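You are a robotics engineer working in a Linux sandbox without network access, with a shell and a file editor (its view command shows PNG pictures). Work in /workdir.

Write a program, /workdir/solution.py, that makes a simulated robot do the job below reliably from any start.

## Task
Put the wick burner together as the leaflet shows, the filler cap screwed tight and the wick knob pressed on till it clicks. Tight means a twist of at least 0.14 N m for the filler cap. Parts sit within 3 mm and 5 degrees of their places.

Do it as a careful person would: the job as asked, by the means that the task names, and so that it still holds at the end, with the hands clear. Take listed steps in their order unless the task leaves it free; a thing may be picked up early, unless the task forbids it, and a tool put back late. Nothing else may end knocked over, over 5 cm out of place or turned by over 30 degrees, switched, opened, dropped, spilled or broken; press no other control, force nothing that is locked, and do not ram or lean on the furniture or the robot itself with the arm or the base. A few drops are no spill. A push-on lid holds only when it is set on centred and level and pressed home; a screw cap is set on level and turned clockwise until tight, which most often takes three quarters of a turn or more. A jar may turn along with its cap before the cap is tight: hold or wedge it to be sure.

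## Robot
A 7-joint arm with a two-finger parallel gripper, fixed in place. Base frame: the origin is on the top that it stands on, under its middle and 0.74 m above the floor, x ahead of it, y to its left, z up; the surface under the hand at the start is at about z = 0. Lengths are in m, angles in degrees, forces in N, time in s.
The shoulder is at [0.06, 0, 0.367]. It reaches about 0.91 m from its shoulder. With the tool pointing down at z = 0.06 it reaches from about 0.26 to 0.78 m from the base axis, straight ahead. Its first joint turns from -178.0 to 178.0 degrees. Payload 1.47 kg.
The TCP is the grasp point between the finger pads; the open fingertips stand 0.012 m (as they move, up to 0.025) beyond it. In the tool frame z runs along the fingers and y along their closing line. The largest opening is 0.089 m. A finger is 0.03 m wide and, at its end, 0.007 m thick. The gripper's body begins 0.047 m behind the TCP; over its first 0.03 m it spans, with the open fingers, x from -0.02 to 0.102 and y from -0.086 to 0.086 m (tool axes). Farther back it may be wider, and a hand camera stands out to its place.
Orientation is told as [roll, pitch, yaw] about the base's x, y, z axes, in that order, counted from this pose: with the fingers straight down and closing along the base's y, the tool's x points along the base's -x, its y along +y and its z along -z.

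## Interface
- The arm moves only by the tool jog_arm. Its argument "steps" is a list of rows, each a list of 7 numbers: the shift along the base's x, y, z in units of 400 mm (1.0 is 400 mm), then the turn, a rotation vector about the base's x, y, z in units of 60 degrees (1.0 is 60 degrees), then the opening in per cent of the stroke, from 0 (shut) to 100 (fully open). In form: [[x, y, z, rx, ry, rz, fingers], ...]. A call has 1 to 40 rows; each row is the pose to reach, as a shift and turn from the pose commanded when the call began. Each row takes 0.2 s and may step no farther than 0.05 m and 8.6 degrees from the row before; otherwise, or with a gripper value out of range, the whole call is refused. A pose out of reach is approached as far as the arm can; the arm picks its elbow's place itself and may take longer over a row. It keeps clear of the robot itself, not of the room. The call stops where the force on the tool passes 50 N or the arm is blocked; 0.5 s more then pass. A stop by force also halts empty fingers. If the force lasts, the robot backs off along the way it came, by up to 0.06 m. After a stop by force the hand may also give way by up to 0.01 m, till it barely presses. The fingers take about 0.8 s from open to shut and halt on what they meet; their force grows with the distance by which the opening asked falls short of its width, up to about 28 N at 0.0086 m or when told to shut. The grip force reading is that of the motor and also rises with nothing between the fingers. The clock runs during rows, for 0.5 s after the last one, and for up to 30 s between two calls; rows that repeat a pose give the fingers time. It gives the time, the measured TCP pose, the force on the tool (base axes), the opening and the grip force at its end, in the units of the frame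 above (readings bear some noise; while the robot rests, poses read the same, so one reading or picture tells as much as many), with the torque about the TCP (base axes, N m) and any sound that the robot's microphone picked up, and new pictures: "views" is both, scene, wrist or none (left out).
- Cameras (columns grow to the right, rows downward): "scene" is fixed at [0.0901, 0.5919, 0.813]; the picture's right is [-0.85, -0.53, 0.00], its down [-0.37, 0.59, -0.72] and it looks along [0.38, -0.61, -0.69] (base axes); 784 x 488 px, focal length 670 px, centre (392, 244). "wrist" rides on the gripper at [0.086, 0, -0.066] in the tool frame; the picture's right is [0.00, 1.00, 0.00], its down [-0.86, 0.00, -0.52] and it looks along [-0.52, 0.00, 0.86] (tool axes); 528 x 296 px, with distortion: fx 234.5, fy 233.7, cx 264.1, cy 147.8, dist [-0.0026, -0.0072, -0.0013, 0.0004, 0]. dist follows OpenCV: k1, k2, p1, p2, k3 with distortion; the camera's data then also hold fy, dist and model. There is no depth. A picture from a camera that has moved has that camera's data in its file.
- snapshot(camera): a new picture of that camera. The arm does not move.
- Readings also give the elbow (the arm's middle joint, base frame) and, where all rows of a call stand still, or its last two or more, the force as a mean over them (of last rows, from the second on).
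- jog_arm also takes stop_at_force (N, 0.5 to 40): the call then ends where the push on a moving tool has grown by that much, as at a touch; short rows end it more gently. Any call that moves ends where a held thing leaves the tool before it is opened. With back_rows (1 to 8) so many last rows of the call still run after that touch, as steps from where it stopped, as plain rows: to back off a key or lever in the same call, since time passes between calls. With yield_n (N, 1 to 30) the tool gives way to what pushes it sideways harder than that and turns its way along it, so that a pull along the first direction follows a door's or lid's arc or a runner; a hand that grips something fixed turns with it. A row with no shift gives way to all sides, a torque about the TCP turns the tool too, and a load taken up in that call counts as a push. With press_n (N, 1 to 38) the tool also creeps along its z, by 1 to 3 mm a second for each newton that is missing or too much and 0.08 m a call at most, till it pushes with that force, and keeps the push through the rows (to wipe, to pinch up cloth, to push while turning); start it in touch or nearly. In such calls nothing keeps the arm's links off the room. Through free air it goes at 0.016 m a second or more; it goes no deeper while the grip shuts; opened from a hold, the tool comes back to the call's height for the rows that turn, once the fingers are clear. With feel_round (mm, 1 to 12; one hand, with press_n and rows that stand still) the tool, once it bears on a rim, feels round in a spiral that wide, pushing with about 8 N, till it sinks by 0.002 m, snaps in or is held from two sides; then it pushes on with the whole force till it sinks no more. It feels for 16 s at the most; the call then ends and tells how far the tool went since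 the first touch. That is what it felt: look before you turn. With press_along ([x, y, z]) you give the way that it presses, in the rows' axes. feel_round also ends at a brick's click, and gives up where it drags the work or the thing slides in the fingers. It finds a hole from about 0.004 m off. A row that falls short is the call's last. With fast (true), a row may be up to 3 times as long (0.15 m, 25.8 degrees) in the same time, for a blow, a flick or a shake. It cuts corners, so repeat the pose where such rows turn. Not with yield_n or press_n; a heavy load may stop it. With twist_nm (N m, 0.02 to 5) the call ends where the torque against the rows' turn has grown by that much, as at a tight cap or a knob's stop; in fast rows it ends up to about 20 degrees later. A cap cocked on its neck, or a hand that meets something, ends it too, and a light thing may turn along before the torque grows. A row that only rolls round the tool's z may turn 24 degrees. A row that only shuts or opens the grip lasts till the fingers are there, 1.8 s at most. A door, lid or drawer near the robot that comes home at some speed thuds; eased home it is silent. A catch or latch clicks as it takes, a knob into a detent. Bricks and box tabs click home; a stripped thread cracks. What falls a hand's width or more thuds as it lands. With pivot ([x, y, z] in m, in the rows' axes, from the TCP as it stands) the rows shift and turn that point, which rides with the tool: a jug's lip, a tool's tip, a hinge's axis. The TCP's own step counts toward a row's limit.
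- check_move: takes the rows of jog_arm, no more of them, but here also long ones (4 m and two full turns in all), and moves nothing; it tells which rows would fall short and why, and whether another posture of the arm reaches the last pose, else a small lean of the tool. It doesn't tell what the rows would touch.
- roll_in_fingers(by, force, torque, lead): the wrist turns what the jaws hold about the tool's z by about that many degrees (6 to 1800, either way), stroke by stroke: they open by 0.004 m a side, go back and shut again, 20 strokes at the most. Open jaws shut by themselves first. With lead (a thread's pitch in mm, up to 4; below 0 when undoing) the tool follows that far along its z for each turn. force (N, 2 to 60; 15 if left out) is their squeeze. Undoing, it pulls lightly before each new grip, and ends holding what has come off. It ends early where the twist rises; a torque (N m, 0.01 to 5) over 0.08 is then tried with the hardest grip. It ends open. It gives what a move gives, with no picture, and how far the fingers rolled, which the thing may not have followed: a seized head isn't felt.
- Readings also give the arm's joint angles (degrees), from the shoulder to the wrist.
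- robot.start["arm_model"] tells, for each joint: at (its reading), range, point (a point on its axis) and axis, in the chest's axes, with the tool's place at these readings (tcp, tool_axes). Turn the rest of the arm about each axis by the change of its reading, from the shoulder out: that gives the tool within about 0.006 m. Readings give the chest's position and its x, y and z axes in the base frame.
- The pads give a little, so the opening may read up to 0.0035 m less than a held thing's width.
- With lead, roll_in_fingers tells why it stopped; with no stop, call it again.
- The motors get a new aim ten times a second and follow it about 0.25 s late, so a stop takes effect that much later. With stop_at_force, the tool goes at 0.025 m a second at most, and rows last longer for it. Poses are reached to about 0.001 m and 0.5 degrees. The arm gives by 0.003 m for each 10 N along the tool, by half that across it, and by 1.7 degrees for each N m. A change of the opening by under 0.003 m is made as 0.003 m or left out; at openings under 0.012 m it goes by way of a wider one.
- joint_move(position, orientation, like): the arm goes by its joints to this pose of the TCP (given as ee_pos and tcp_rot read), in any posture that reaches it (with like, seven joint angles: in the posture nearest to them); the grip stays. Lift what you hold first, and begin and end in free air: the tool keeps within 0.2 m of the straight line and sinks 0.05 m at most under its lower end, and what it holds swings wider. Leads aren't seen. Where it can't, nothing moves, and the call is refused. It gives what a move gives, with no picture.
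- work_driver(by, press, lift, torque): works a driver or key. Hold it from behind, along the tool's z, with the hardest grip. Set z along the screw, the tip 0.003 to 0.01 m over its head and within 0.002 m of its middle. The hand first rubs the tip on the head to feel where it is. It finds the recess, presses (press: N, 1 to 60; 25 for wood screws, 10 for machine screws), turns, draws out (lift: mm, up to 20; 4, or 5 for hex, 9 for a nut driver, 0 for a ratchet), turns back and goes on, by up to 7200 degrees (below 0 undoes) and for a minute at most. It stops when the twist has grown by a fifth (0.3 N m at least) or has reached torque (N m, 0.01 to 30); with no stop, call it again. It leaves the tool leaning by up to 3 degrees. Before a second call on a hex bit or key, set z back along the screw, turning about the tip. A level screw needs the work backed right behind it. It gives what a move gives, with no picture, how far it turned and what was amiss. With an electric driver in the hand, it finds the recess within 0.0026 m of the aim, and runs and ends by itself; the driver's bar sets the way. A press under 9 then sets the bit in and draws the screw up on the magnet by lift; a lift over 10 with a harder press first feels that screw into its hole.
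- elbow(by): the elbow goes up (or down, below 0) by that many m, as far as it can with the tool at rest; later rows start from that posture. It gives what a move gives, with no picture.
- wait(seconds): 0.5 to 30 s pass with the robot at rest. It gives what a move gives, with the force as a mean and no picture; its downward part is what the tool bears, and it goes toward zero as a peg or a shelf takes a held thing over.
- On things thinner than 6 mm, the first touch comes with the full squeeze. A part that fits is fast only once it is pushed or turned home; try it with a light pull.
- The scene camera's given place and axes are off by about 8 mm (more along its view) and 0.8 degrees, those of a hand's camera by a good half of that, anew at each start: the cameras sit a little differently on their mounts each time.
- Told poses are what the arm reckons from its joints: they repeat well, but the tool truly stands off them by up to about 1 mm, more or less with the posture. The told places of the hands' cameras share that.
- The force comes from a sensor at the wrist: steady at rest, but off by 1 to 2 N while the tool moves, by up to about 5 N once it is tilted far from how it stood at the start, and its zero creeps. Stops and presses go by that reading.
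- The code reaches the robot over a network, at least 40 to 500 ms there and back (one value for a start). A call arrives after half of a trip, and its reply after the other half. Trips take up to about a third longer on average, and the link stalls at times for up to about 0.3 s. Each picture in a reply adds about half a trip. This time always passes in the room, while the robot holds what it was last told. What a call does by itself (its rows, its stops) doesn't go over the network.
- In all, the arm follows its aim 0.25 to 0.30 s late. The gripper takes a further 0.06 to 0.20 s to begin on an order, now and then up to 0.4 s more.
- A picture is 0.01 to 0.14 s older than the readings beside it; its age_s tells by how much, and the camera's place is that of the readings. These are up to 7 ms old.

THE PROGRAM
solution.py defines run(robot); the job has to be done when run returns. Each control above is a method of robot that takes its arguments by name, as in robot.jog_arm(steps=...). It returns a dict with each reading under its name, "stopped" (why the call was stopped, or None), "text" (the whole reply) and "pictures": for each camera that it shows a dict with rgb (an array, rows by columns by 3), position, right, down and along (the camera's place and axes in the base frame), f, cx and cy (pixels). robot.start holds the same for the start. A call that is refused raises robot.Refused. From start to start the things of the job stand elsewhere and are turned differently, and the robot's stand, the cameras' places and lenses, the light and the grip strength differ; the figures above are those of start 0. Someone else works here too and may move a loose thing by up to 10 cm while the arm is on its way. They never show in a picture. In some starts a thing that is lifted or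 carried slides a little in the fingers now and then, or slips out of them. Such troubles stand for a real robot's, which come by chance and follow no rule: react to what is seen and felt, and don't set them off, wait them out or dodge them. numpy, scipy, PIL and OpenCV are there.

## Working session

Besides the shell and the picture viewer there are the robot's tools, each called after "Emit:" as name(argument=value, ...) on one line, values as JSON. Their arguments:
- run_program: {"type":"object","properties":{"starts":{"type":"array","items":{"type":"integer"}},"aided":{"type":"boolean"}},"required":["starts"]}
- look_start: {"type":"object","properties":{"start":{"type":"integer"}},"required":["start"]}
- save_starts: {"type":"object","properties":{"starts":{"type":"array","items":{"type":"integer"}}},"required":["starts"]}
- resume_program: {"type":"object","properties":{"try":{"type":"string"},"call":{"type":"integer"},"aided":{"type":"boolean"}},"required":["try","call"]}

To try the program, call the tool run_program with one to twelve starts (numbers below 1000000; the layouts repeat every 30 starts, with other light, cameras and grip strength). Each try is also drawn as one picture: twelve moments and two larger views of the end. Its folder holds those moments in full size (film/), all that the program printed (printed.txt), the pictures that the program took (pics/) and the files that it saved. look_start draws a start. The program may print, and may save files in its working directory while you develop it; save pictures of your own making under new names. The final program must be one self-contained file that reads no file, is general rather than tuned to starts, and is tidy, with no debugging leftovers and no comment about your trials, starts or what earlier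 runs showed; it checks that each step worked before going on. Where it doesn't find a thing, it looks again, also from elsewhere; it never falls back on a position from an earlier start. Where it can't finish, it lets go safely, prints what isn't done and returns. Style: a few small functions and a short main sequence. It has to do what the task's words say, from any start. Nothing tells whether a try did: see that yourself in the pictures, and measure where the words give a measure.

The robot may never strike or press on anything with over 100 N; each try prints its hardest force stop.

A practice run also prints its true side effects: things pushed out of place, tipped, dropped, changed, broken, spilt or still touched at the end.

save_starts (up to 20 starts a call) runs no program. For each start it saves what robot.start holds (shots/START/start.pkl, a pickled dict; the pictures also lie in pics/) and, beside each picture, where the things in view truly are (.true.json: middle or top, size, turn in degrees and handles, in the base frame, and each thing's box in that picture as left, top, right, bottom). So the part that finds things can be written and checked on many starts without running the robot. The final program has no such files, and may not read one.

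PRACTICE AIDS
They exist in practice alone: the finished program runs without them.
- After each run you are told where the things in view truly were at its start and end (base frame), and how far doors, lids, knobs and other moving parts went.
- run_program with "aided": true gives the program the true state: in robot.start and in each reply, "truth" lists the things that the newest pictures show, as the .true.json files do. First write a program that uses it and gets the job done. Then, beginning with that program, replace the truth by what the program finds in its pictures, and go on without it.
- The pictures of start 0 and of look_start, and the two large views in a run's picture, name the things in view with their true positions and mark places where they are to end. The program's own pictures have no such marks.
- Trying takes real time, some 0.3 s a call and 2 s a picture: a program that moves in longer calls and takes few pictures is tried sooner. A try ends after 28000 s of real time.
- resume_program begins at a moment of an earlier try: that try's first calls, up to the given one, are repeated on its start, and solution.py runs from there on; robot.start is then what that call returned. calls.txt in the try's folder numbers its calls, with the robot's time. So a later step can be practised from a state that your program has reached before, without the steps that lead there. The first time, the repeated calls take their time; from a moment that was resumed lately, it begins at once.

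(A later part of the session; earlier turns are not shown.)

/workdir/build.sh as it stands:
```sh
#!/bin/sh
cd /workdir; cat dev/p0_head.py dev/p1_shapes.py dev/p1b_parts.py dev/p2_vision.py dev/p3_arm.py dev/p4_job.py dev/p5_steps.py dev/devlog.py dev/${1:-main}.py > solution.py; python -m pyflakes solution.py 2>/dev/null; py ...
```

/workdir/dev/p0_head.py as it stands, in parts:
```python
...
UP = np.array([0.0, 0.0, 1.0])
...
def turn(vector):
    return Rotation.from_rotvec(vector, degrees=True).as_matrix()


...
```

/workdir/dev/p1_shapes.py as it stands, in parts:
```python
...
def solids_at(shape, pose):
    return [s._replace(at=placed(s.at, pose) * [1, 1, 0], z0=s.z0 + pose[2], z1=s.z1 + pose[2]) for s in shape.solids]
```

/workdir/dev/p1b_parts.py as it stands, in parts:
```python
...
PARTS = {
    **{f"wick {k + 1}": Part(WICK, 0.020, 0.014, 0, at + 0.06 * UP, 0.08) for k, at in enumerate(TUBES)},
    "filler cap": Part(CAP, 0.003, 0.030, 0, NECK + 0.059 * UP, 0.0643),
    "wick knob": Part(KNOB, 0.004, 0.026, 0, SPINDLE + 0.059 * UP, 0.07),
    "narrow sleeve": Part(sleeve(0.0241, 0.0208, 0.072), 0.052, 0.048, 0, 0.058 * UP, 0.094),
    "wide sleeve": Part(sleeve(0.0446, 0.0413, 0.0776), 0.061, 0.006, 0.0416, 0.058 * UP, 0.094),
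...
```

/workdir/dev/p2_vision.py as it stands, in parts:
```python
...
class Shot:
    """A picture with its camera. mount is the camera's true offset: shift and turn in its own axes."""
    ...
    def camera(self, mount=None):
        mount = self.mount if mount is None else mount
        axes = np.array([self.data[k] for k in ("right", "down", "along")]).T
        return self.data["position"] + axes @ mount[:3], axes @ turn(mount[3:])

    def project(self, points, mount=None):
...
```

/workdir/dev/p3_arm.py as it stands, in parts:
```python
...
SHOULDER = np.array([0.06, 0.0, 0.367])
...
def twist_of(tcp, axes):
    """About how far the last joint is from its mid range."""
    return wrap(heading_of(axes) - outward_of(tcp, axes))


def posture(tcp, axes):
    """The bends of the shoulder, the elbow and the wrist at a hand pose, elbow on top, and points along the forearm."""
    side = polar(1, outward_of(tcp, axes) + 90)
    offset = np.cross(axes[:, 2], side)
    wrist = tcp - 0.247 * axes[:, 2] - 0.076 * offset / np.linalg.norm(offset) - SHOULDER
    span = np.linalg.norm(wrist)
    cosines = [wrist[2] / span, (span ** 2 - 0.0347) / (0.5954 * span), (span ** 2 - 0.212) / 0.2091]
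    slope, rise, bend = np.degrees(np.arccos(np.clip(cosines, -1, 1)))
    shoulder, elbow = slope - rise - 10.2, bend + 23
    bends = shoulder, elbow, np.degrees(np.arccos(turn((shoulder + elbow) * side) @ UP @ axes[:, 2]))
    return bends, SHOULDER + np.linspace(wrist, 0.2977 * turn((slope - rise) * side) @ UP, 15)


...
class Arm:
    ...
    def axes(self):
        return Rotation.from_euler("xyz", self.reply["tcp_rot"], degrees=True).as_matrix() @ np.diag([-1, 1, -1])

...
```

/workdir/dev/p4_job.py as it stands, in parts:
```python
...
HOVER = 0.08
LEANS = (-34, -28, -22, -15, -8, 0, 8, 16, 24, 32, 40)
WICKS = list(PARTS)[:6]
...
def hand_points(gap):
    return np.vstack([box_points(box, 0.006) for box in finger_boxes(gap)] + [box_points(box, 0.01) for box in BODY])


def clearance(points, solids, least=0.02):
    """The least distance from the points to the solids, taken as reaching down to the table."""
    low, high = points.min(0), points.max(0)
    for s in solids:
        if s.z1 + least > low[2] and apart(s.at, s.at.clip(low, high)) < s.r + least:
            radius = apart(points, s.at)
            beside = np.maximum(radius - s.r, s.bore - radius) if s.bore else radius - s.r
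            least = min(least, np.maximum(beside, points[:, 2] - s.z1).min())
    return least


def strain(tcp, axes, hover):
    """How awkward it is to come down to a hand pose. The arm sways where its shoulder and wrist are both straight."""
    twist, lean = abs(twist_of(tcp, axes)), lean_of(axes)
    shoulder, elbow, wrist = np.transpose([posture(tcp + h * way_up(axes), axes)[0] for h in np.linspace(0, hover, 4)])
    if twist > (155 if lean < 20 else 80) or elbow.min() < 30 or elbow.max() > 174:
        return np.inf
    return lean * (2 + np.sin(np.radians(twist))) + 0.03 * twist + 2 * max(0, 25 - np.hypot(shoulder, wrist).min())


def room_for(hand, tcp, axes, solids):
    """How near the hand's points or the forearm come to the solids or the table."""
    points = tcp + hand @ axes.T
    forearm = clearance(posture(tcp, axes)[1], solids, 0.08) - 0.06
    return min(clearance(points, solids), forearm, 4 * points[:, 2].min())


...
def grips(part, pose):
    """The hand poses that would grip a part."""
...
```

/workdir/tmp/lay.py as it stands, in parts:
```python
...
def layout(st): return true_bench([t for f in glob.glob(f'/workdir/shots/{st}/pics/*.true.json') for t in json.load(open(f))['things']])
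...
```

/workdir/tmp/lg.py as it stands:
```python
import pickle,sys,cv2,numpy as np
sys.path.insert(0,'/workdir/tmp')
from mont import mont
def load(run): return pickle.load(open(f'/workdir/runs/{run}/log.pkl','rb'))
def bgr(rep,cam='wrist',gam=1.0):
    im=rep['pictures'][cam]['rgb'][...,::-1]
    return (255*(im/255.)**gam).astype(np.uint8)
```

```bash
cd /workdir && cat dev/p5_steps.py dev/main.py dev/devlog.py
```

```text
# ---------------------------------------------------------------- the steps

def draw_near(arm, bench, name):
    """Hooks the shut fingertips into a ring that lies too far off and draws it towards the robot."""
    pose, solids = bench.poses[name], bench.solids(name)
    ways = bearing(SHOULDER - pose[:3]) + np.array([0, 15, -15, 30, -30])
    pulls = polar(apart(pose, SHOULDER) - 0.67, ways)
    pull = max(pulls, key=lambda pull: clearance(np.linspace(pose[:3], pose[:3] + pull, 5), solids, 0.11))
    gap = bearing(pull) + wrap(pose[5] + 30 - bearing(pull), 60)
    hook = pose[:3] + polar(0.045, gap, 0.008)
    options = [(hook - fingertip(0) * axes[:, 2], axes) for axes in (attitude(gap + 180, lean) for lean in LEANS)]
    arm.opening = 0
    tcp, axes = options[approach(arm, options, 0, solids, 0.04)]
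    if arm.move(tcp, axes, pace=0.004, stop_at_force=4):
        arm.move(tcp + pull, axes, pace=0.004, stop_at_force=10)
    note("drawn", arm.tcp - tcp, arm.reply["force"]) #DBG
    bench.put(name, pose + upright((arm.tcp - tcp) * [1, 1, 0]))
    arm.move(arm.tcp - 0.008 * pull / np.linalg.norm(pull))
    arm.move(arm.tcp + 0.04 * UP, pace=0.008)


def pick(arm, bench, name):
    """Grips a part and lifts it."""
    part, thing = PARTS[name], "wick holder" if name in WICKS else name
    check_others(bench, locate(arm, bench, thing), thing)
    if name == "pan support" and apart(bench.poses[name], SHOULDER) > 0.73:
        draw_near(arm, bench, name)
        locate(arm, bench, name)
    options = list(grips(part, bench.poses[name]))
    arm.opening = part.width + 0.01
    hold = in_hand(*options[approach(arm, options, arm.opening, bench.solids(name), HOVER)], bench.poses[name])
    arm.robot.tag = name + " look" #DBG
    score, pose = spot(part.shape, [arm.shot()], bench.poses[name], 0.008)
    report(arm, name, pose, "look %.2f" % score) #DBG
    if score < SEEN:
        raise Trouble("it is not where it was")
    bench.put(name, pose)
    tcp, axes = hand_for(hold, pose)
    arm.move(tcp + 0.035 * way_up(axes), axes)
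    if not arm.move(tcp, axes, pace=0.004, rest=1, stop_at_force=4):
        raise Trouble("the fingers met something")
    arm.hold = in_hand(arm.tcp, arm.axes, pose)
    arm.hold[1] = hold[1]
    arm.set_opening(0)
    note("gap", arm.reply["finger_gap"], arm.reply["force"]) #DBG
    if abs(arm.reply["finger_gap"] - part.width) > 0.004:
        arm.set_opening(part.width + 0.01)
        raise Trouble("the grip missed")
    arm.part = part
    arm.move(tcp + 0.03 * way_up(axes), axes, pace=0.008)
    arm.move(tcp + HOVER * way_up(axes), axes, rest=1)
    check_hold(arm, name, "lifted") #DBG


def check_hold(arm, name, what):
    arm.robot.tag = name + " " + what #DBG
    shot = arm.shot(whole=True)
    report(arm, name, arm.carried, what + " by grip", hold=arm.hold.copy()) #DBG
    if name == "pan support":
        pose = refine(arm.part.shape, arm.carried, [shot], LOOSE, (12, 8, 6, 4, 2.5, 1.5, 1.5))
        arm.hold = in_hand(arm.tcp, arm.axes, pose)
        report(arm, name, arm.carried, what + " by sight") #DBG
    return shot.without(arm.part.shape.solids, arm.carried)


def carry(arm, bench, name, places, rise):
    """Carries the held part to above the best of some poses. Returns its number."""
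    options = [hand_for(arm.hold, pose) for pose in places]
    return approach(arm, options, arm.part.width + 0.006, bench.solids(name), rise + HOVER)


def lower(arm, pose, rise):
    """Lowers the held part towards a pose until it bears. Returns how far above the pose it is then."""
    tcp, axes = hand_for(arm.hold, pose)
    if arm.move(tcp + (rise + 0.003) * way_up(axes), axes, pace=0.004, rest=1, stop_at_force=4):
        arm.move(tcp - 0.008 * UP, axes, pace=0.001, stop_at_force=4)
    note("foot above seat %.1f" % (1e3 * (arm.carried[2] - pose[2])), arm.reply["force"]) #DBG
    return arm.carried[2] - pose[2]


def release(arm):
    arm.set_opening(arm.part.width + 0.006)
    arm.move(arm.tcp + 0.03 * way_up(arm.axes), pace=0.008)


def free_places(bench, name):
    """Poses on bare, roomy pieces of the table from which an upright hand can take a part."""
    radius, solids = extent(bench.shapes[name]), bench.solids(name)
    grid = polar(*np.meshgrid(np.arange(0.3, 0.68, 0.03), np.arange(-120, 120, 3))).reshape(-1, 3)
    places, shots = SHOULDER * [1, 1, 0] + grid, [shot.without(solids) for shot in bench.shots]
    places = places[np.minimum(*(bench.bare(shots, places, ring) for ring in (radius / 2, radius + 0.025))) > 0.75]
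    rooms = np.array([clearance(place[None], solids, radius + 0.05) - radius for place in places])
    places = places[rooms > min(0.045, 0.7 * rooms.max(initial=0.02))]
    return [upright(place, yaw) for place in places[::len(places) // 60 + 1] for yaw in range(0, 360, 20)]


def set_aside(arm, bench, name):
    """Stands the held part on the table, or a wick back in its hole, for a better grip."""
    places = [bench.poses[name]] if name in WICKS else free_places(bench, name)
    pose = places[carry(arm, bench, name, places, 0)]
    note("aside at", pose) #DBG
    check_hold(arm, name, "aside")
    if lower(arm, pose, 0.02) > 0.005:
        raise Trouble("it met something on the way down")
    bench.put(name, pose)
    release(arm)


def place(arm, bench, name):
    """Sets the held part on its seat and lets go. Returns the seat in the tank's frame."""
    part, rise = arm.part, arm.part.entry - arm.part.seat[2]

    def on_tank(seat):
        return upright(placed(seat[:3], bench.tank), bench.tank[5] + seat[5])

    locate(arm, bench, "tank")
    seats = [upright(part.seat, yaw) for yaw in range(0, 360, part.step)]
    seat = seats[carry(arm, bench, name, [on_tank(seat) for seat in seats], rise)]
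    score, tank = spot(bench.shapes["tank"], [check_hold(arm, name, "hover")], bench.tank, 0.004)
    report(arm, "tank", tank, "hover %.2f" % score) #DBG
    if score < SEEN:
        raise Trouble("the tank is not where it was")
    bench.put("tank", tank)
    tcp, axes = hand_for(arm.hold, on_tank(seat))
    arm.move(tcp + (rise + 0.015) * UP, axes, pace=0.015, rest=1)
    score, tank = spot(bench.shapes["tank"], [check_hold(arm, name, "close")], bench.tank, 0.004) #DBG
    report(arm, "tank", tank, "close %.2f" % score) #DBG
    if 0.004 < lower(arm, on_tank(seat), rise) < rise + 0.003:
        arm.stay(press_n=8, press_along=[0, 0, -1], feel_round=4)
        note("after feeling %.1f" % (1e3 * (arm.carried[2] - seat[2]))) #DBG
    check_hold(arm, name, "seated") #DBG
    if arm.carried[2] > seat[2] + 0.004:
        raise Trouble("it does not go down to its seat")
    bench.put(name, on_tank(seat))
    release(arm)
    return seat


def stroke(arm, start, end):
    """Turns the gripped cap clockwise from one heading to another. Tells whether it is tight."""
    rest = arm.reply["ft_torque"][2]
    if arm.move(arm.tcp, attitude(end), twist_nm=0.15, press_n=4):
        return False
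    heading = end + wrap(heading_of(arm.axes) - (start + end) / 2) + (start - end) / 2
    for heading in np.arange(heading - 2, end - 3, -2):
        arm.jog([(arm.tcp, turn(-2 * UP) @ arm.axes)] * 3)
        note("twist %.0f %.3f" % (heading, arm.reply["ft_torque"][2] - rest)) #DBG
        if arm.reply["ft_torque"][2] - rest > 0.2:
            return True
    return False


def screw_tight(arm, bench):
    """Turns the cap in strokes through the widest sector that the posts leave the hand."""
    tcp = placed(NECK, bench.tank) + (0.063 + fingertip(0.03)) * UP
    hand, solids = hand_points(0.037), bench.solids("filler cap")
    free = [heading for heading in bench.outward + np.arange(-150, 151, 5)
            if clearance(tcp + hand @ attitude(heading).T, solids) > 0.003]
    end, *_, start = max(np.split(free, np.flatnonzero(np.diff(free) > 6) + 1), key=len)
    note("sector", start - bench.outward, end - bench.outward) #DBG
    arm.opening = 0.037
    arm.travel(tcp + 0.02 * UP, attitude(start))
    if not arm.move(tcp, attitude(start), pace=0.004, rest=1, stop_at_force=4):
        raise Trouble("the fingers met something")
    for turned in np.arange(0, 2000, start - end):
        arm.set_opening(0)
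        if abs(arm.reply["finger_gap"] - 0.03) > 0.004:
            raise Trouble("the cap is not on the neck")
        tight = stroke(arm, start, end)
        arm.set_opening(0.037)
        if tight:
            note("tight after", turned) #DBG
            return arm.move(tcp + 0.02 * UP, pace=0.008)
        arm.move(tcp, attitude(start), rest=1)
    raise Trouble("it does not get tight")


def press_home(arm, bench):
    """Presses on the knob with the shut fingertips, ever harder, until it clicks."""
    top = placed(SPINDLE, bench.tank) + (0.08 + fingertip(0)) * UP
    arm.set_opening(0)
    axes = attitude(heading_of(arm.axes))
    arm.move(top + 0.005 * UP, axes, pace=0.008, rest=1)
    rest = arm.reply["force"][2]
    arm.move(top - 0.005 * UP, axes, pace=0.001, stop_at_force=3)
    note("knob top %.1f" % (1e3 * (arm.tcp[2] - top[2]))) #DBG
    for _ in range(20):
        if "snap" in arm.reply["text"] or arm.reply["force"][2] - rest > 47:
            break
        arm.jog([(arm.tcp - 0.0012 * UP, arm.axes)] * 2)
    clicked = "snap" in arm.reply["text"]
    note("pressed", clicked, arm.reply["force"], 1e3 * (arm.tcp[2] - top[2])) #DBG
    arm.move(top + 0.02 * UP, axes, pace=0.004)
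    if not clicked:
        raise Trouble("it does not click")


def inspect(arm, bench, name, seat):
    """Checks from above that a part sits in its place."""
    pose = upright(placed(seat[:3], bench.tank), bench.tank[5] + seat[5])
    arm.robot.tag = name + " done" #DBG
    arm.move(arm.tcp + 0.06 * UP, rest=1)
    score, seen = spot(bench.shapes[name], [arm.shot()], pose, 0.004)
    report(arm, name, seen, "done %.2f off %.1f" % (score, 1e3 * apart(seen, pose))) #DBG


def fit(arm, bench, name):
    """Puts one part on the tank, trying again after any trouble."""
    arm.tried.clear()
    for _ in range(5):
        try:
            if not arm.part:
                arm.home(bench.outward)
                pick(arm, bench, name)
            if lean_of(arm.axes) > 17 and name not in WICKS:
                set_aside(arm, bench, name)
                continue
            seat = place(arm, bench, name)
            if name == "filler cap":
                screw_tight(arm, bench)
                seat[2] -= 0.006
            if name == "wick knob":
                press_home(arm, bench)
            inspect(arm, bench, name, seat)
            return bench.join(name, seat)
        except Trouble as trouble:
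            print(f"{name}: {trouble}")
            note("TROUBLE", name, trouble) #DBG
            arm.robot.tag = name + " trouble"; arm.shot(); report(arm, name, bench.poses[name], "trouble") #DBG
            arm.move(arm.tcp + 0.06 * way_up(arm.axes), pace=0.008)
    raise Trouble(f"the {name} could not be fitted")


def run(robot):
    robot = Spy(robot) #DBG
    arm, left = Arm(robot), list(PARTS)
    try:
        bench = survey(arm)
        while left:
            note("=====", left[0]) #DBG
            fit(arm, bench, left[0])
            left.pop(0)
        arm.home(bench.outward)
    except (Trouble, robot.Refused) as trouble:
        print(f"Not done: {', '.join(left)} ({trouble})")
    finally: #DBG
        dump() #DBG
import pickle,time
LOG=[]; TXT=[]; SPY=[]; T0=time.process_time()
def note(*a): TXT.append(('#%d t%.0f '%(SPY[0].n,SPY[0].last['time_s']) if SPY else '')+' '.join(str(x) for x in a))
def things(rep):
    D={}
    for t in rep.get('truth') or []: D.setdefault(t['name'],[]).append(t)
    return D
class Spy:
    def __init__(s,robot): s._r=robot; s.start=robot.start; s.Refused=robot.Refused; s.last=s.seen=robot.start; s.tag=''; s.n=0; s.verbose=False; SPY[:]=[s]; LOG[:]=[('start',robot.start)]; TXT[:]=[]; s.known=things(robot.start); s.calls=[]
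    def __getattr__(s,name):
        f=getattr(s._r,name)
        def g(**kw):
            s.n+=1; rep=f(**kw)
            if name=='snapshot':
                s.seen=rep; s.known.update(things(rep))
                LOG.append((s.tag,dict(s.last,pictures=rep['pictures'],truth=rep.get('truth'),call=s.n)))
            elif name!='check_move':
                s.last=rep
                extra=[l for l in rep['text'].split('\n') if l.split(':')[0] not in ('time_s','ee_pos','tcp_rot','force','ft_torque','finger_gap','grip_force','joint angles','elbow','chest position','chest axes','mean force',"joints allow a turn about the tool's z of")]
                line='#%d %s t=%.0f %s %s F %s T %s gap %s %s J %s %s %s'%(s.n,name[:4],rep['time_s'],rep['ee_pos'],rep['tcp_rot'],rep['force'],rep['ft_torque'],rep['finger_gap'],rep['grip_force'],rep['joint angles'],{k:v for k,v in kw.items() if k!='steps'} or '',extra or '')
                s.calls.append(line)
                if extra: note('   !',extra)
            return rep
        return g
def dump():
    note('cpu %.0f'%(time.process_time()-T0))
    pickle.dump(LOG,open('log.pkl','wb')); open('notes.txt','w').write('\n'.join(TXT)+'\n'); open('moves.txt','w').write('\n'.join(SPY[0].calls)+'\n')

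np.set_printoptions(suppress=True,linewidth=200,precision=4)
TRUE={'tank':'stove tank','narrow sleeve':'narrow burner sleeve','wide sleeve':'wide burner sleeve',**{f'wick {k}':'stove wick' for k in range(1,7)}}
def report(arm,name,pose,what,**more):
    ts=arm.robot.known.get(TRUE.get(name,name))
    LOG[-1][1].setdefault('est',[]).append((name,what,np.array(pose),more)) if isinstance(LOG[-1][1],dict) else 0
    if not ts: return note(name,what,pose)
    t=min(ts,key=lambda t:np.linalg.norm(np.array(t['centre'])-pose[:3]))
    note(name,what,pose[:3].round(3),'true-est',((np.r_[t['centre'][:2],t['foot_top_z'][0]]-pose[:3])*1e3).round(1),'tilt',t['tilt'],'yaw',t['yaw'],pose[3:].round(1),'' if TRUE.get(name,name) in things(arm.robot.seen) else '(old)')
```

View /workdir/start0/pics/000_scene.png

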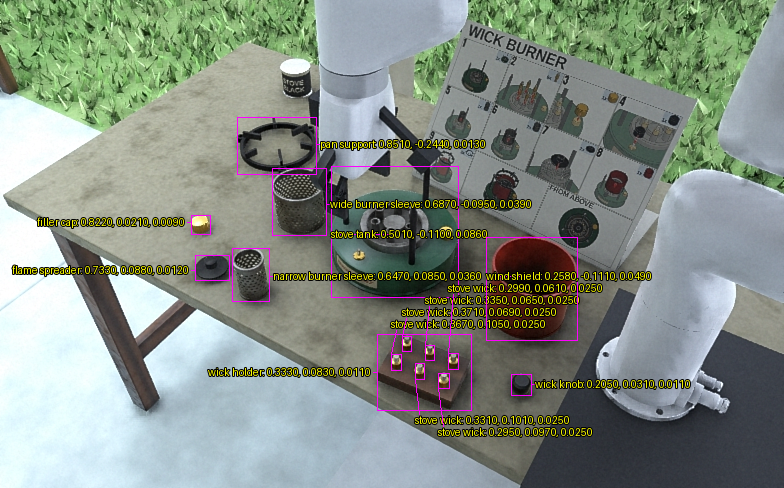

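```bash
cd /workdir && cat tmp/lay.py tmp/l1.py tmp/v1.py; cat tmp/cal.py; ls runs
```

```text
__name__='x'; exec(open('/workdir/tmp/cal.py').read())
import json,glob
note=lambda *a:None
for f in ('p4_job','p5_steps'): exec(open(f'/workdir/dev/{f}.py').read())
NAMES={'tank':'stove tank','narrow sleeve':'narrow burner sleeve','wide sleeve':'wide burner sleeve'}
def true_bench(things):
    T={t['name']:t for t in things}; b=Bench()
    for n in b.shapes:
        t=T.get(NAMES.get(n,n))
        if t:
            yaw=t['yaw']-90*(n in('tank','leaflet','pan support'))
            c=np.r_[t['centre'][:2],0]
            b.put(n,upright(c,yaw))
    return b
def layout(st): return true_bench([t for f in glob.glob(f'/workdir/shots/{st}/pics/*.true.json') for t in json.load(open(f))['things']])
def ranked(options,gap,solids,hover=HOVER):
    hand,R=hand_points(gap),[]
    for tcp,axes in options:
        cost = strain(tcp, axes, hover)
        room = room_for(hand,tcp,axes,solids) if cost<np.inf else 0
        if room>0: R.append((cost+0.08/(room+0.001),round(np.degrees(np.arcsin(axes[2,0]))),round(wrap(heading_of(axes)-outward_of(tcp,axes))),round(room*1e3),round(heading_of(axes)+180)%360-180,tcp,axes))
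    return sorted(R,key=lambda e:e[0])
exec(open('/workdir/tmp/lay.py').read())
for st in range(int(sys.argv[1]),30,2):
    b=layout(st); out=[]
    for n,p in PARTS.items():
        if n not in b.poses: continue
        if n!='pan support':
          R=ranked(grips(p,b.poses[n]),p.width+.01,b.solids(n))
          if n=='wick knob' and b.poses[n][0]<.185: R=[r for r in R if abs(r[4])<(31 if b.poses[n][0]<.165 else 46) or b.poses[n][1]<-.08]
          if not R or abs(R[0][1])>17 or R[0][3]<3: out.append('%s r%.2f n%d %s'%(n,apart(b.poses[n],SHOULDER),len(R),[r[1:4] for r in R[:2]]))
        del b.poses[n]
    print(st,' | '.join(out),flush=True)
exec(open('/workdir/tmp/lay.py').read())
ims=[]
for st in (1,18,29,11):
    s=pickle.load(open(f'/workdir/shots/{st}/start.pkl','rb')); sh=Shot(s['pictures']['scene']); m=s['arm_model']
    J=m['joints'] if 'joints' in m else m
    if st==1: print(m.keys() if isinstance(m,dict) else type(m))
    js=[v for v in (m['joints'] if 'joints' in m else [])]
    C=np.array(s['chest position']); P=[C+np.array(j['point']) for j in js]; A=[np.array(j['axis']) for j in js]
    w=P[5]; u=sh.project(w[None])[0]; sc=5; h=50
    im=cv2.resize(s['pictures']['scene']['rgb'][...,::-1],None,fx=sc,fy=sc,interpolation=cv2.INTER_CUBIC)
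    def dots(pts,c):
        for q in (sh.project(np.array(pts))+.5)*sc: cv2.circle(im,(int(q[0]),int(q[1])),2,c,-1)
    dots([w+A[5]*t for t in np.arange(0,.101,.02)],(0,0,255)); dots([w-A[5]*t for t in np.arange(0.02,.101,.02)],(255,0,0))
    f=A[4]*np.sign(A[4]@(P[3]-w)); dots([w+f*t for t in np.arange(0,.35,.02)],(0,160,0))
    n=np.cross(f,A[5]); dots([w+f*t+n*k*.045 for t in np.arange(0,.35,.02) for k in (-1,1)],(0,200,255))
    im=cv2.copyMakeBorder(im,400,400,400,400,0); c=(u*sc).astype(int)+400
    ims.append(im[c[1]-200:c[1]+330,c[0]-200:c[0]+330]); print(st,s['joint angles'],A[5].round(2),np.round(f,2))
cv2.imwrite('/workdir/tmp/a.png',np.hstack(ims))
import sys; sys.path.insert(0,'/workdir/tmp')
from lg import *
for f in ('p0_head','p1_shapes','p1b_parts','p2_vision','p3_arm'): exec(open(f'/workdir/dev/{f}.py').read())
def axes_of(r): return Rotation.from_euler("xyz", r["tcp_rot"], degrees=True).as_matrix() @ np.diag([-1, 1, -1])
def mkshot(r,mount): return Shot(r['pictures']['wrist'],mount,[np.array(r['ee_pos'])+box_points(b,1)@axes_of(r).T for b in finger_boxes(r['finger_gap'])])
def tr(r,n): return [x for x in r['truth'] if x['name']==n]
def show(shape,pose,shot,sc=3,half=None,gam=0.7,tr=True):
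    im=cv2.resize((255*(shot.data['rgb'][...,::-1]/255.)**gam).astype(np.uint8),None,fx=sc,fy=sc,interpolation=cv2.INTER_CUBIC)
    pts,n,t=outline(shape,pose,shot); u=shot.project(placed(pts,pose))
    im[cv2.resize(shot.free,None,fx=sc,fy=sc,interpolation=cv2.INTER_NEAREST)==0,0]=160
    for q in (u+0.5)*sc-0.5: cv2.circle(im,(int(round(q[0])),int(round(q[1]))),1,(0,0,255),-1)
    if tr:
        for q in (trace(shape,pose,shot,1.5)[2]+0.5)*sc-0.5: cv2.circle(im,(int(round(q[0])),int(round(q[1]))),1,(0,255,0),-1)
    if half:
        c=np.clip(((u.min(0)+u.max(0))/2).astype(int),half,np.array(shot.free.shape[::-1])-half); im=im[max(0,(c[1]-half)*sc):(c[1]+half)*sc,max(0,(c[0]-half)*sc):(c[0]+half)*sc]
    return im
FLAT=[[.01,0,0,0,0,0],[0,.01,0,0,0,0],[0,0,0,0,0,5]]
FREE=np.diag([.01,.01,.01,2,2,5])
np.set_printoptions(suppress=True,linewidth=200,precision=4)
if __name__=='__main__':
  import time
  for run in ('008_start0','008_start17'):
    L=load(run); rs=[r for t,r in L if t in('tank','first')]
    mount=np.zeros(6); shots=[mkshot(r,mount) for r in rs]; P=[]
    for r,s in zip(rs,shots):
        t=tr(r,'stove tank')[0]; t0=time.time()
        sc,p=search(TANK,[s],np.r_[t['centre'][:2],0],0.03,0.002,[t['yaw']-90])[0]
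        p=refine(TANK,p,[s],FREE); P.append(p)
        print(t['centre'],t['yaw']-90,round(sc,2),p,match(TANK,p,[s]),round(time.time()-t0,2))
    pts=np.vstack([TUBES+0.08*UP,POSTS+0.06*UP,POSTS+0.15*UP])
    for use in ([0,1,2,3,4],[1,2,3,4]):
        f=lambda x:np.concatenate([(shots[i].project(placed(pts,upright([x[0],x[1],0],x[2])),x[3:])-shots[i].project(placed(pts,P[i]),np.zeros(6))).ravel() for i in use])
        o=least_squares(f,np.r_[P[-1][[0,1,5]],np.zeros(6)]); print(o.x,np.abs(o.fun).max())
        mount[:]=o.x[3:]; p=refine(TANK,upright([*o.x[:2],0],o.x[2]),[shots[i] for i in use],FLAT,(1.5,1.5),True); print('   ',p,mount,[match(TANK,p,[s])[0].round(2) for s in shots])
002_start1
004_start0
005_start0
006_start0
007_start17
008_start0
008_start17
009_start0
010_start0
011_start0
012_start0
013_start0
014_start0
015_start0
016_start0
017_start0
018_start31
018_start33
018_start36
018_start37
018_start39
018_start42
018_start43
018_start48
018_start52
018_start54
018_start57
018_start58
019_start31
020_start31
020_start32
021_start15
021_start17
021_start20
021_start32
021_start7
021_start9
022_start9
023_start20
023_start32
023_start9
024_start9
```

```bash
cd /workdir && cat > tmp/v1.py <<'EOF'
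exec(open('/workdir/tmp/lay.py').read())
ims=[]
for st in (1,18,29,11):
    s=pickle.load(open(f'/workdir/shots/{st}/start.pkl','rb')); sh=Shot(s['pictures']['scene']); m=s['arm_model']
    C=np.array(s['chest position']); CA=np.array(s['chest axes']); P=[C+np.array(p)@CA for p in m['point']]; A=[np.array(a)@CA for a in m['axis']]
    if st==1: print(np.round(P,3),np.round(A,2),s['ee_pos'])
    w=P[5]; u=sh.project(w[None])[0]; sc=3
    im=cv2.resize(s['pictures']['scene']['rgb'][...,::-1],None,fx=sc,fy=sc,interpolation=cv2.INTER_CUBIC)
    def dots(pts,c):
        for q in (sh.project(np.array(pts))+.5)*sc: cv2.circle(im,(int(q[0]),int(q[1])),2,c,-1)
    dots([w+A[5]*t for t in np.arange(0,.101,.02)],(0,0,255)); dots([w-A[5]*t for t in np.arange(0.02,.101,.02)],(255,0,0))
    f=A[4]*np.sign(A[4]@(P[3]-w)); dots([w+f*t for t in np.arange(0,.35,.02)],(0,160,0))
    n=np.cross(f,sh.camera()[1][:,2]); n/=np.linalg.norm(n); dots([w+f*t+n*k*.045 for t in np.arange(0,.35,.02) for k in (-1,1)],(0,200,255))
    im=cv2.copyMakeBorder(im,600,600,600,600,0); c=(u*sc).astype(int)+600
    ims.append(im[max(c[1]-200,0):c[1]+330,c[0]-200:c[0]+330]); print(st,s['joint angles'],A[5].round(2),np.round(f,2),u)
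cv2.imwrite('/workdir/tmp/a.png',np.hstack([cv2.resize(i,(450,450)) for i in ims]))
EOF
python tmp/v1.py
```

```text
[[ 0.06   0.     0.367]
 [ 0.06   0.     0.367]
 [ 0.081  0.259  0.502]
 [ 0.129  0.246  0.52 ]
 [ 0.411  0.042  0.571]
 [ 0.411  0.042  0.571]
 [ 0.463 -0.013  0.474]] [[ 0.    0.    1.  ]
 [-1.    0.08  0.  ]
 [ 0.07  0.88  0.46]
 [ 0.43  0.39 -0.82]
 [ 0.69 -0.72  0.02]
 [ 0.72  0.69 -0.  ]
 [-0.   -0.   -1.  ]] [0.4628, -0.0127, 0.3236]
1 [85.3, 62.6, -113.2, 125.6, 54.6, 90.9, 133.6] [ 0.72  0.69 -0.  ] [-0.69  0.72 -0.02] [481.7646  12.0834]
18 [73.4, -26.1, -64.4, 132.7, -26.7, 62.0, -155.3] [-0.42  0.91 -0.  ] [-0.8  -0.37  0.47] [439.5706  72.1603]
29 [-17.7, -8.8, -20.7, 122.5, -3.3, 65.7, 143.4] [0.6 0.8 0. ] [-0.73  0.54  0.41] [492.842    7.0256]
11 [88.9, -29.0, -71.7, 134.3, -32.2, 59.9, -142.9] [-0.6  0.8 -0. ] [-0.69 -0.52  0.5 ] [429.4035  80.0103]
```

View /workdir/tmp/a.png

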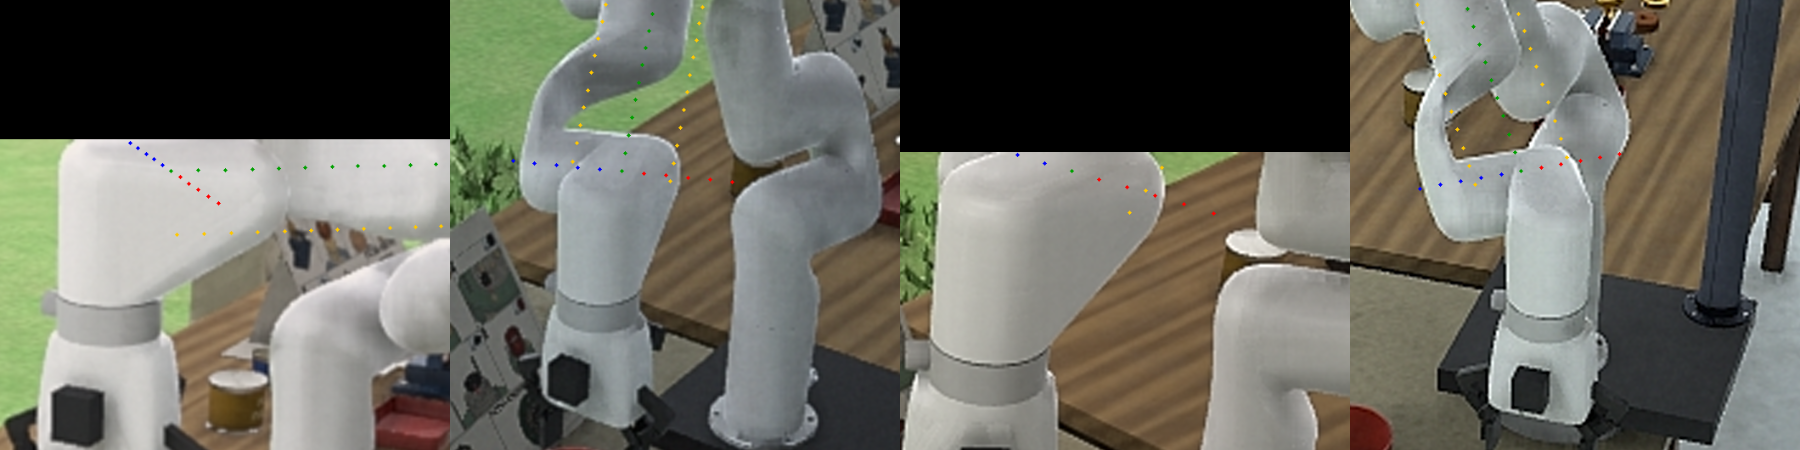

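```bash
cd /workdir && python - <<'EOF'
import re
p='dev/p3_arm.py'; s=open(p).read()
s=s.replace('''    bends = shoulder, elbow, np.degrees(np.arccos(turn((shoulder + elbow) * side) @ UP @ axes[:, 2]))
    return bends, SHOULDER + np.linspace(wrist, 0.2977 * turn((slope - rise) * side) @ UP, 15)
''','''    along = turn((shoulder + elbow) * side) @ UP
    forearm = [wrist - back * along - out * side for back in np.arange(0, 0.35, 0.02) for out in (0, 0.055 * (back < 0.11))]
    return (shoulder, elbow, np.degrees(np.arccos(along @ axes[:, 2]))), SHOULDER + forearm
''')
open(p,'w').write(s)
p='dev/p4_job.py'; s=open(p).read()
s=s.replace("solids, 0.08) - 0.06","solids, 0.08) - 0.045")
open(p,'w').write(s)
EOF
(python tmp/l1.py 0 > tmp/o0.txt & python tmp/l1.py 1 > tmp/o1.txt; wait); cat tmp/o0.txt tmp/o1.txt | sort -n
```

```text
0 wick knob r0.15 n25 [(-22, -1, 15), (-22, 5, 15)]
1 wick knob r0.18 n5 [(-22, 47, 4), (-28, 43, 4)]
2 filler cap r0.80 n20 [(24, 0, 15), (24, -11, 15)] | wick knob r0.17 n0 []
3 wick knob r0.15 n37 [(-22, -7, 9), (-22, -13, 13)]
4 wick knob r0.14 n32 [(-22, 0, 15), (-22, 5, 18)]
5 
6 filler cap r0.82 n4 [(32, 1, 15), (32, -12, 15)] | wick knob r0.16 n4 [(-28, -44, 6), (-28, 40, 4)]
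7 filler cap r0.79 n16 [(24, -17, 10), (24, 7, 5)] | wick knob r0.16 n2 [(-34, -45, 7), (-34, -40, 1)]
8 filler cap r0.79 n21 [(24, -5, 15), (24, 7, 15)] | wick knob r0.13 n17 [(-22, -8, 14), (-28, -17, 18)]
9 wick knob r0.10 n3 [(-28, 1, 7), (-28, 6, 4)]
10 filler cap r0.83 n5 [(40, -1, 5), (40, 12, 8)] | wick knob r0.13 n9 [(-28, -26, 18), (-28, -21, 10)]
11 filler cap r0.79 n23 [(24, 2, 15), (24, -10, 15)]
12 
13 
14 
15 wick knob r0.10 n6 [(-28, 2, 4), (-28, -3, 4)]
16 filler cap r0.83 n4 [(40, 29, 6), (40, -22, 4)]
17 wick knob r0.10 n0 []
18 wick knob r0.16 n2 [(-34, -44, 16), (-34, -39, 8)]
19 filler cap r0.82 n9 [(32, 4, 7), (32, -8, 6)] | wick knob r0.13 n26 [(-22, 2, 15), (-22, -3, 15)]
20 filler cap r0.79 n22 [(24, 0, 15), (24, 11, 15)] | wick knob r0.10 n5 [(-28, -2, 4), (-28, 2, 4)]
21 filler cap r0.81 n10 [(32, -1, 10), (32, -13, 14)] | wick knob r0.14 n13 [(-22, 10, 7), (-22, 16, 9)]
22 wick knob r0.12 n1 [(-34, -23, 5)]
23 wick knob r0.11 n10 [(-28, 7, 18), (-28, 11, 18)]
24 filler cap r0.80 n9 [(24, 0, 15), (24, -11, 15)] | wick knob r0.15 n24 [(-22, 7, 8), (-22, 13, 12)]
25 wick knob r0.16 n43 [(-22, -2, 18), (-22, 4, 18)]
26 wick knob r0.13 n12 [(-22, 10, 15), (-22, 4, 7)]
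27 filler cap r0.83 n6 [(32, -2, 15), (32, 10, 15)]
28 
29 filler cap r0.83 n0 [] | wick knob r0.15 n9 [(-28, -33, 18), (-28, -28, 10)]
```

```bash
cd /workdir && cat > tmp/l3.py <<'EOF'
exec(open('/workdir/tmp/lay.py').read())
for st in (29,16,10,6):
    b=layout(st)
    for w in WICKS: del b.poses[w]
    n='filler cap'; p=PARTS[n]; print(st,{k:v[[0,1,5]].round(2).tolist() for k,v in b.poses.items()})
    hand=hand_points(.04)
    for tcp,axes in grips(p,b.poses[n]):
        c=strain(tcp,axes,HOVER)
        if c<np.inf:
            pts=tcp+hand@axes.T; fa=posture(tcp,axes)[1]
            print('  lean %.0f twist %.0f'%(np.degrees(np.arcsin(axes[2,0])),twist_of(tcp,axes)),np.round(posture(tcp,axes)[0]),{k:(round(1e3*clearance(pts,solids_at(b.shapes[k],v))),round(1e3*clearance(fa,solids_at(b.shapes[k],v),.08)-45)) for k,v in b.poses.items() if k!=n and min(clearance(pts,solids_at(b.shapes[k],v)),clearance(fa,solids_at(b.shapes[k],v),.08)-.045)<.019},'table %.0f'%(1e3*pts[:,2].min()))
EOF
python tmp/l3.py
```

```text
29 {'tank': [0.3, -0.39, 42.0], 'wick holder': [0.22, -0.19, 124.0], 'filler cap': [0.61, -0.62, 148.0], 'wick knob': [0.08, -0.15, 145.0], 'narrow sleeve': [0.43, -0.52, 153.0], 'wide sleeve': [0.33, -0.62, 153.0], 'flame spreader': [0.57, -0.5, 130.0], 'wind shield': [0.12, -0.29, 133.0], 'pan support': [0.46, -0.73, 48.0]}
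  lean 40 twist -18 [88. 40. 17.] {'tank': (20, -2)} table 4
  lean 40 twist -5 [86. 44. 10.] {'tank': (20, -6)} table 4
  lean 40 twist 8 [86. 44. 11.] {'tank': (20, -4)} table 4
  lean 40 twist 21 [89. 38. 20.] {'tank': (20, -7)} table 4
16 {'tank': [0.5, -0.06, 87.0], 'leaflet': [0.4, -0.41, 90.0], 'wick holder': [0.31, 0.04, 157.0], 'filler cap': [0.89, -0.03, 171.0], 'wick knob': [0.27, -0.07, -158.0], 'narrow sleeve': [0.66, 0.01, -172.0], 'wide sleeve': [0.68, -0.09, 176.0], 'flame spreader': [0.76, 0.09, -159.0], 'wind shield': [0.27, -0.19, 172.0], 'pan support': [0.75, -0.26, 79.0]}
  lean 40 twist -22 [88. 40. 19.] {'tank': (20, 4)} table 4
  lean 40 twist -9 [85. 46. 11.] {'tank': (20, 2)} table 4
  lean 40 twist 4 [85. 47.  9.] {'tank': (20, -5)} table 4
  lean 40 twist 16 [86. 43. 15.] {'tank': (20, 3)} table 4
  lean 40 twist 29 [92. 33. 26.] {'tank': (20, 6)} table 4
10 {'tank': [0.49, -0.06, 85.0], 'leaflet': [0.34, -0.35, 88.0], 'wick holder': [0.28, 0.05, -157.0], 'filler cap': [0.89, 0.03, -179.0], 'wick knob': [0.16, -0.08, 177.0], 'narrow sleeve': [0.67, 0.09, 170.0], 'wide sleeve': [0.68, -0.11, 168.0], 'flame spreader': [0.77, 0.01, 154.0], 'wind shield': [0.3, -0.16, -173.0], 'pan support': [0.86, -0.16, -268.0]}
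  lean 40 twist -26 [90. 36. 23.] {'tank': (20, 8)} table 4
  lean 40 twist -14 [86. 44. 14.] {'tank': (20, 8)} table 4
  lean 40 twist -1 [85. 47.  8.] {'tank': (20, 5)} table 4
  lean 40 twist 12 [86. 45. 12.] {'tank': (20, 8)} table 4
  lean 40 twist 24 [89. 38. 22.] {'tank': (20, 6)} table 4
6 {'tank': [0.29, -0.4, 45.0], 'wick holder': [0.22, -0.18, 133.0], 'filler cap': [0.61, -0.62, 102.0], 'wick knob': [0.1, -0.16, 146.0], 'narrow sleeve': [0.5, -0.37, 168.0], 'wide sleeve': [0.38, -0.56, 129.0], 'flame spreader': [0.52, -0.56, 136.0], 'wind shield': [0.13, -0.28, 123.0], 'pan support': [0.45, -0.74, 34.0]}
  lean 40 twist -25 [86. 43. 20.] {'tank': (20, 9)} table 4
  lean 32 twist -12 [89. 34. 26.] {'tank': (20, 17)} table 4
  lean 40 twist -12 [84. 49. 11.] {'tank': (20, -4)} table 4
  lean 32 twist 1 [87. 37. 24.] {'tank': (20, 18)} table 4
  lean 40 twist 1 [83. 50.  7.] {'tank': (20, -4)} table 4
  lean 32 twist 13 [89. 33. 27.] {'tank': (20, 17)} table 4
  lean 40 twist 13 [84. 49. 12.] {'tank': (20, -4)} table 4
  lean 40 twist 26 [87. 42. 21.] {'tank': (20, -4)} table 4
```

```bash
cd /workdir && python - <<'EOF'
p='dev/p4_job.py'; s=open(p).read()
s=s.replace('''            beside = np.maximum(radius - s.r, s.bore - radius) if s.bore else radius - s.r
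            least = min(least, np.maximum(beside, points[:, 2] - s.z1).min())
''','''            gaps = np.array([np.maximum(radius - s.r, s.bore - radius if s.bore else -1), points[:, 2] - s.z1])
            least = min(least, np.linalg.norm(gaps.clip(0), axis=0).min())
''')
s=s.replace("LEANS = (-34, -28, -22, -15, -8, 0, 8, 16, 24, 32, 40)","LEANS = (-34, -28, -22, -15, -8, 0, 8, 16, 24, 30, 35, 40)")
s=s.replace("elbow.min() < 30","elbow.min() < 29")
open(p,'w').write(s)
EOF
python tmp/l3.py | cut -c1-150
```

```text
29 {'tank': [0.3, -0.39, 42.0], 'wick holder': [0.22, -0.19, 124.0], 'filler cap': [0.61, -0.62, 148.0], 'wick knob': [0.08, -0.15, 145.0], 'narrow sl
  lean 40 twist -18 [88. 40. 17.] {'tank': (20, 12)} table 4
  lean 35 twist -5 [90. 34. 21.] {} table 4
  lean 40 twist -5 [86. 44. 10.] {'tank': (20, 7)} table 4
  lean 35 twist 8 [90. 33. 22.] {} table 4
  lean 40 twist 8 [86. 44. 11.] {'tank': (20, 12)} table 4
  lean 40 twist 21 [89. 38. 20.] {'tank': (20, 7)} table 4
16 {'tank': [0.5, -0.06, 87.0], 'leaflet': [0.4, -0.41, 90.0], 'wick holder': [0.31, 0.04, 157.0], 'filler cap': [0.89, -0.03, 171.0], 'wick knob': [0
  lean 40 twist -22 [88. 40. 19.] {'tank': (20, 17)} table 4
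  lean 35 twist -9 [88. 37. 21.] {} table 4
  lean 40 twist -9 [85. 46. 11.] {'tank': (20, 16)} table 4
  lean 35 twist 4 [87. 38. 19.] {} table 4
  lean 40 twist 4 [85. 47.  9.] {'tank': (20, 11)} table 4
  lean 35 twist 16 [90. 33. 24.] {} table 4
  lean 40 twist 16 [86. 43. 15.] {'tank': (20, 17)} table 4
  lean 40 twist 29 [92. 33. 26.] {} table 4
10 {'tank': [0.49, -0.06, 85.0], 'leaflet': [0.34, -0.35, 88.0], 'wick holder': [0.28, 0.05, -157.0], 'filler cap': [0.89, 0.03, -179.0], 'wick knob':
  lean 40 twist -26 [90. 36. 23.] {} table 4
  lean 35 twist -13 [89. 35. 23.] {} table 4
  lean 40 twist -14 [86. 44. 14.] {} table 4
  lean 35 twist -1 [87. 39. 19.] {} table 4
  lean 40 twist -1 [85. 47.  8.] {'tank': (20, 19)} table 4
  lean 35 twist 11 [88. 36. 22.] {} table 4
  lean 40 twist 12 [86. 45. 12.] {} table 4
  lean 40 twist 24 [89. 38. 22.] {'tank': (20, 18)} table 4
6 {'tank': [0.29, -0.4, 45.0], 'wick holder': [0.22, -0.18, 133.0], 'filler cap': [0.61, -0.62, 102.0], 'wick knob': [0.1, -0.16, 146.0], 'narrow slee
  lean 35 twist -24 [89. 34. 27.] {} table 4
  lean 40 twist -25 [86. 43. 20.] {} table 4
  lean 35 twist -12 [85. 42. 19.] {} table 4
  lean 40 twist -12 [84. 49. 11.] {'tank': (20, 12)} table 4
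  lean 35 twist 1 [85. 44. 17.] {} table 4
  lean 40 twist 1 [83. 50.  7.] {'tank': (20, 7)} table 4
  lean 35 twist 13 [86. 42. 20.] {} table 4
  lean 40 twist 13 [84. 49. 12.] {'tank': (20, 13)} table 4
  lean 35 twist 25 [90. 33. 28.] {} table 4
  lean 40 twist 26 [87. 42. 21.] {'tank': (20, 10)} table 4
```

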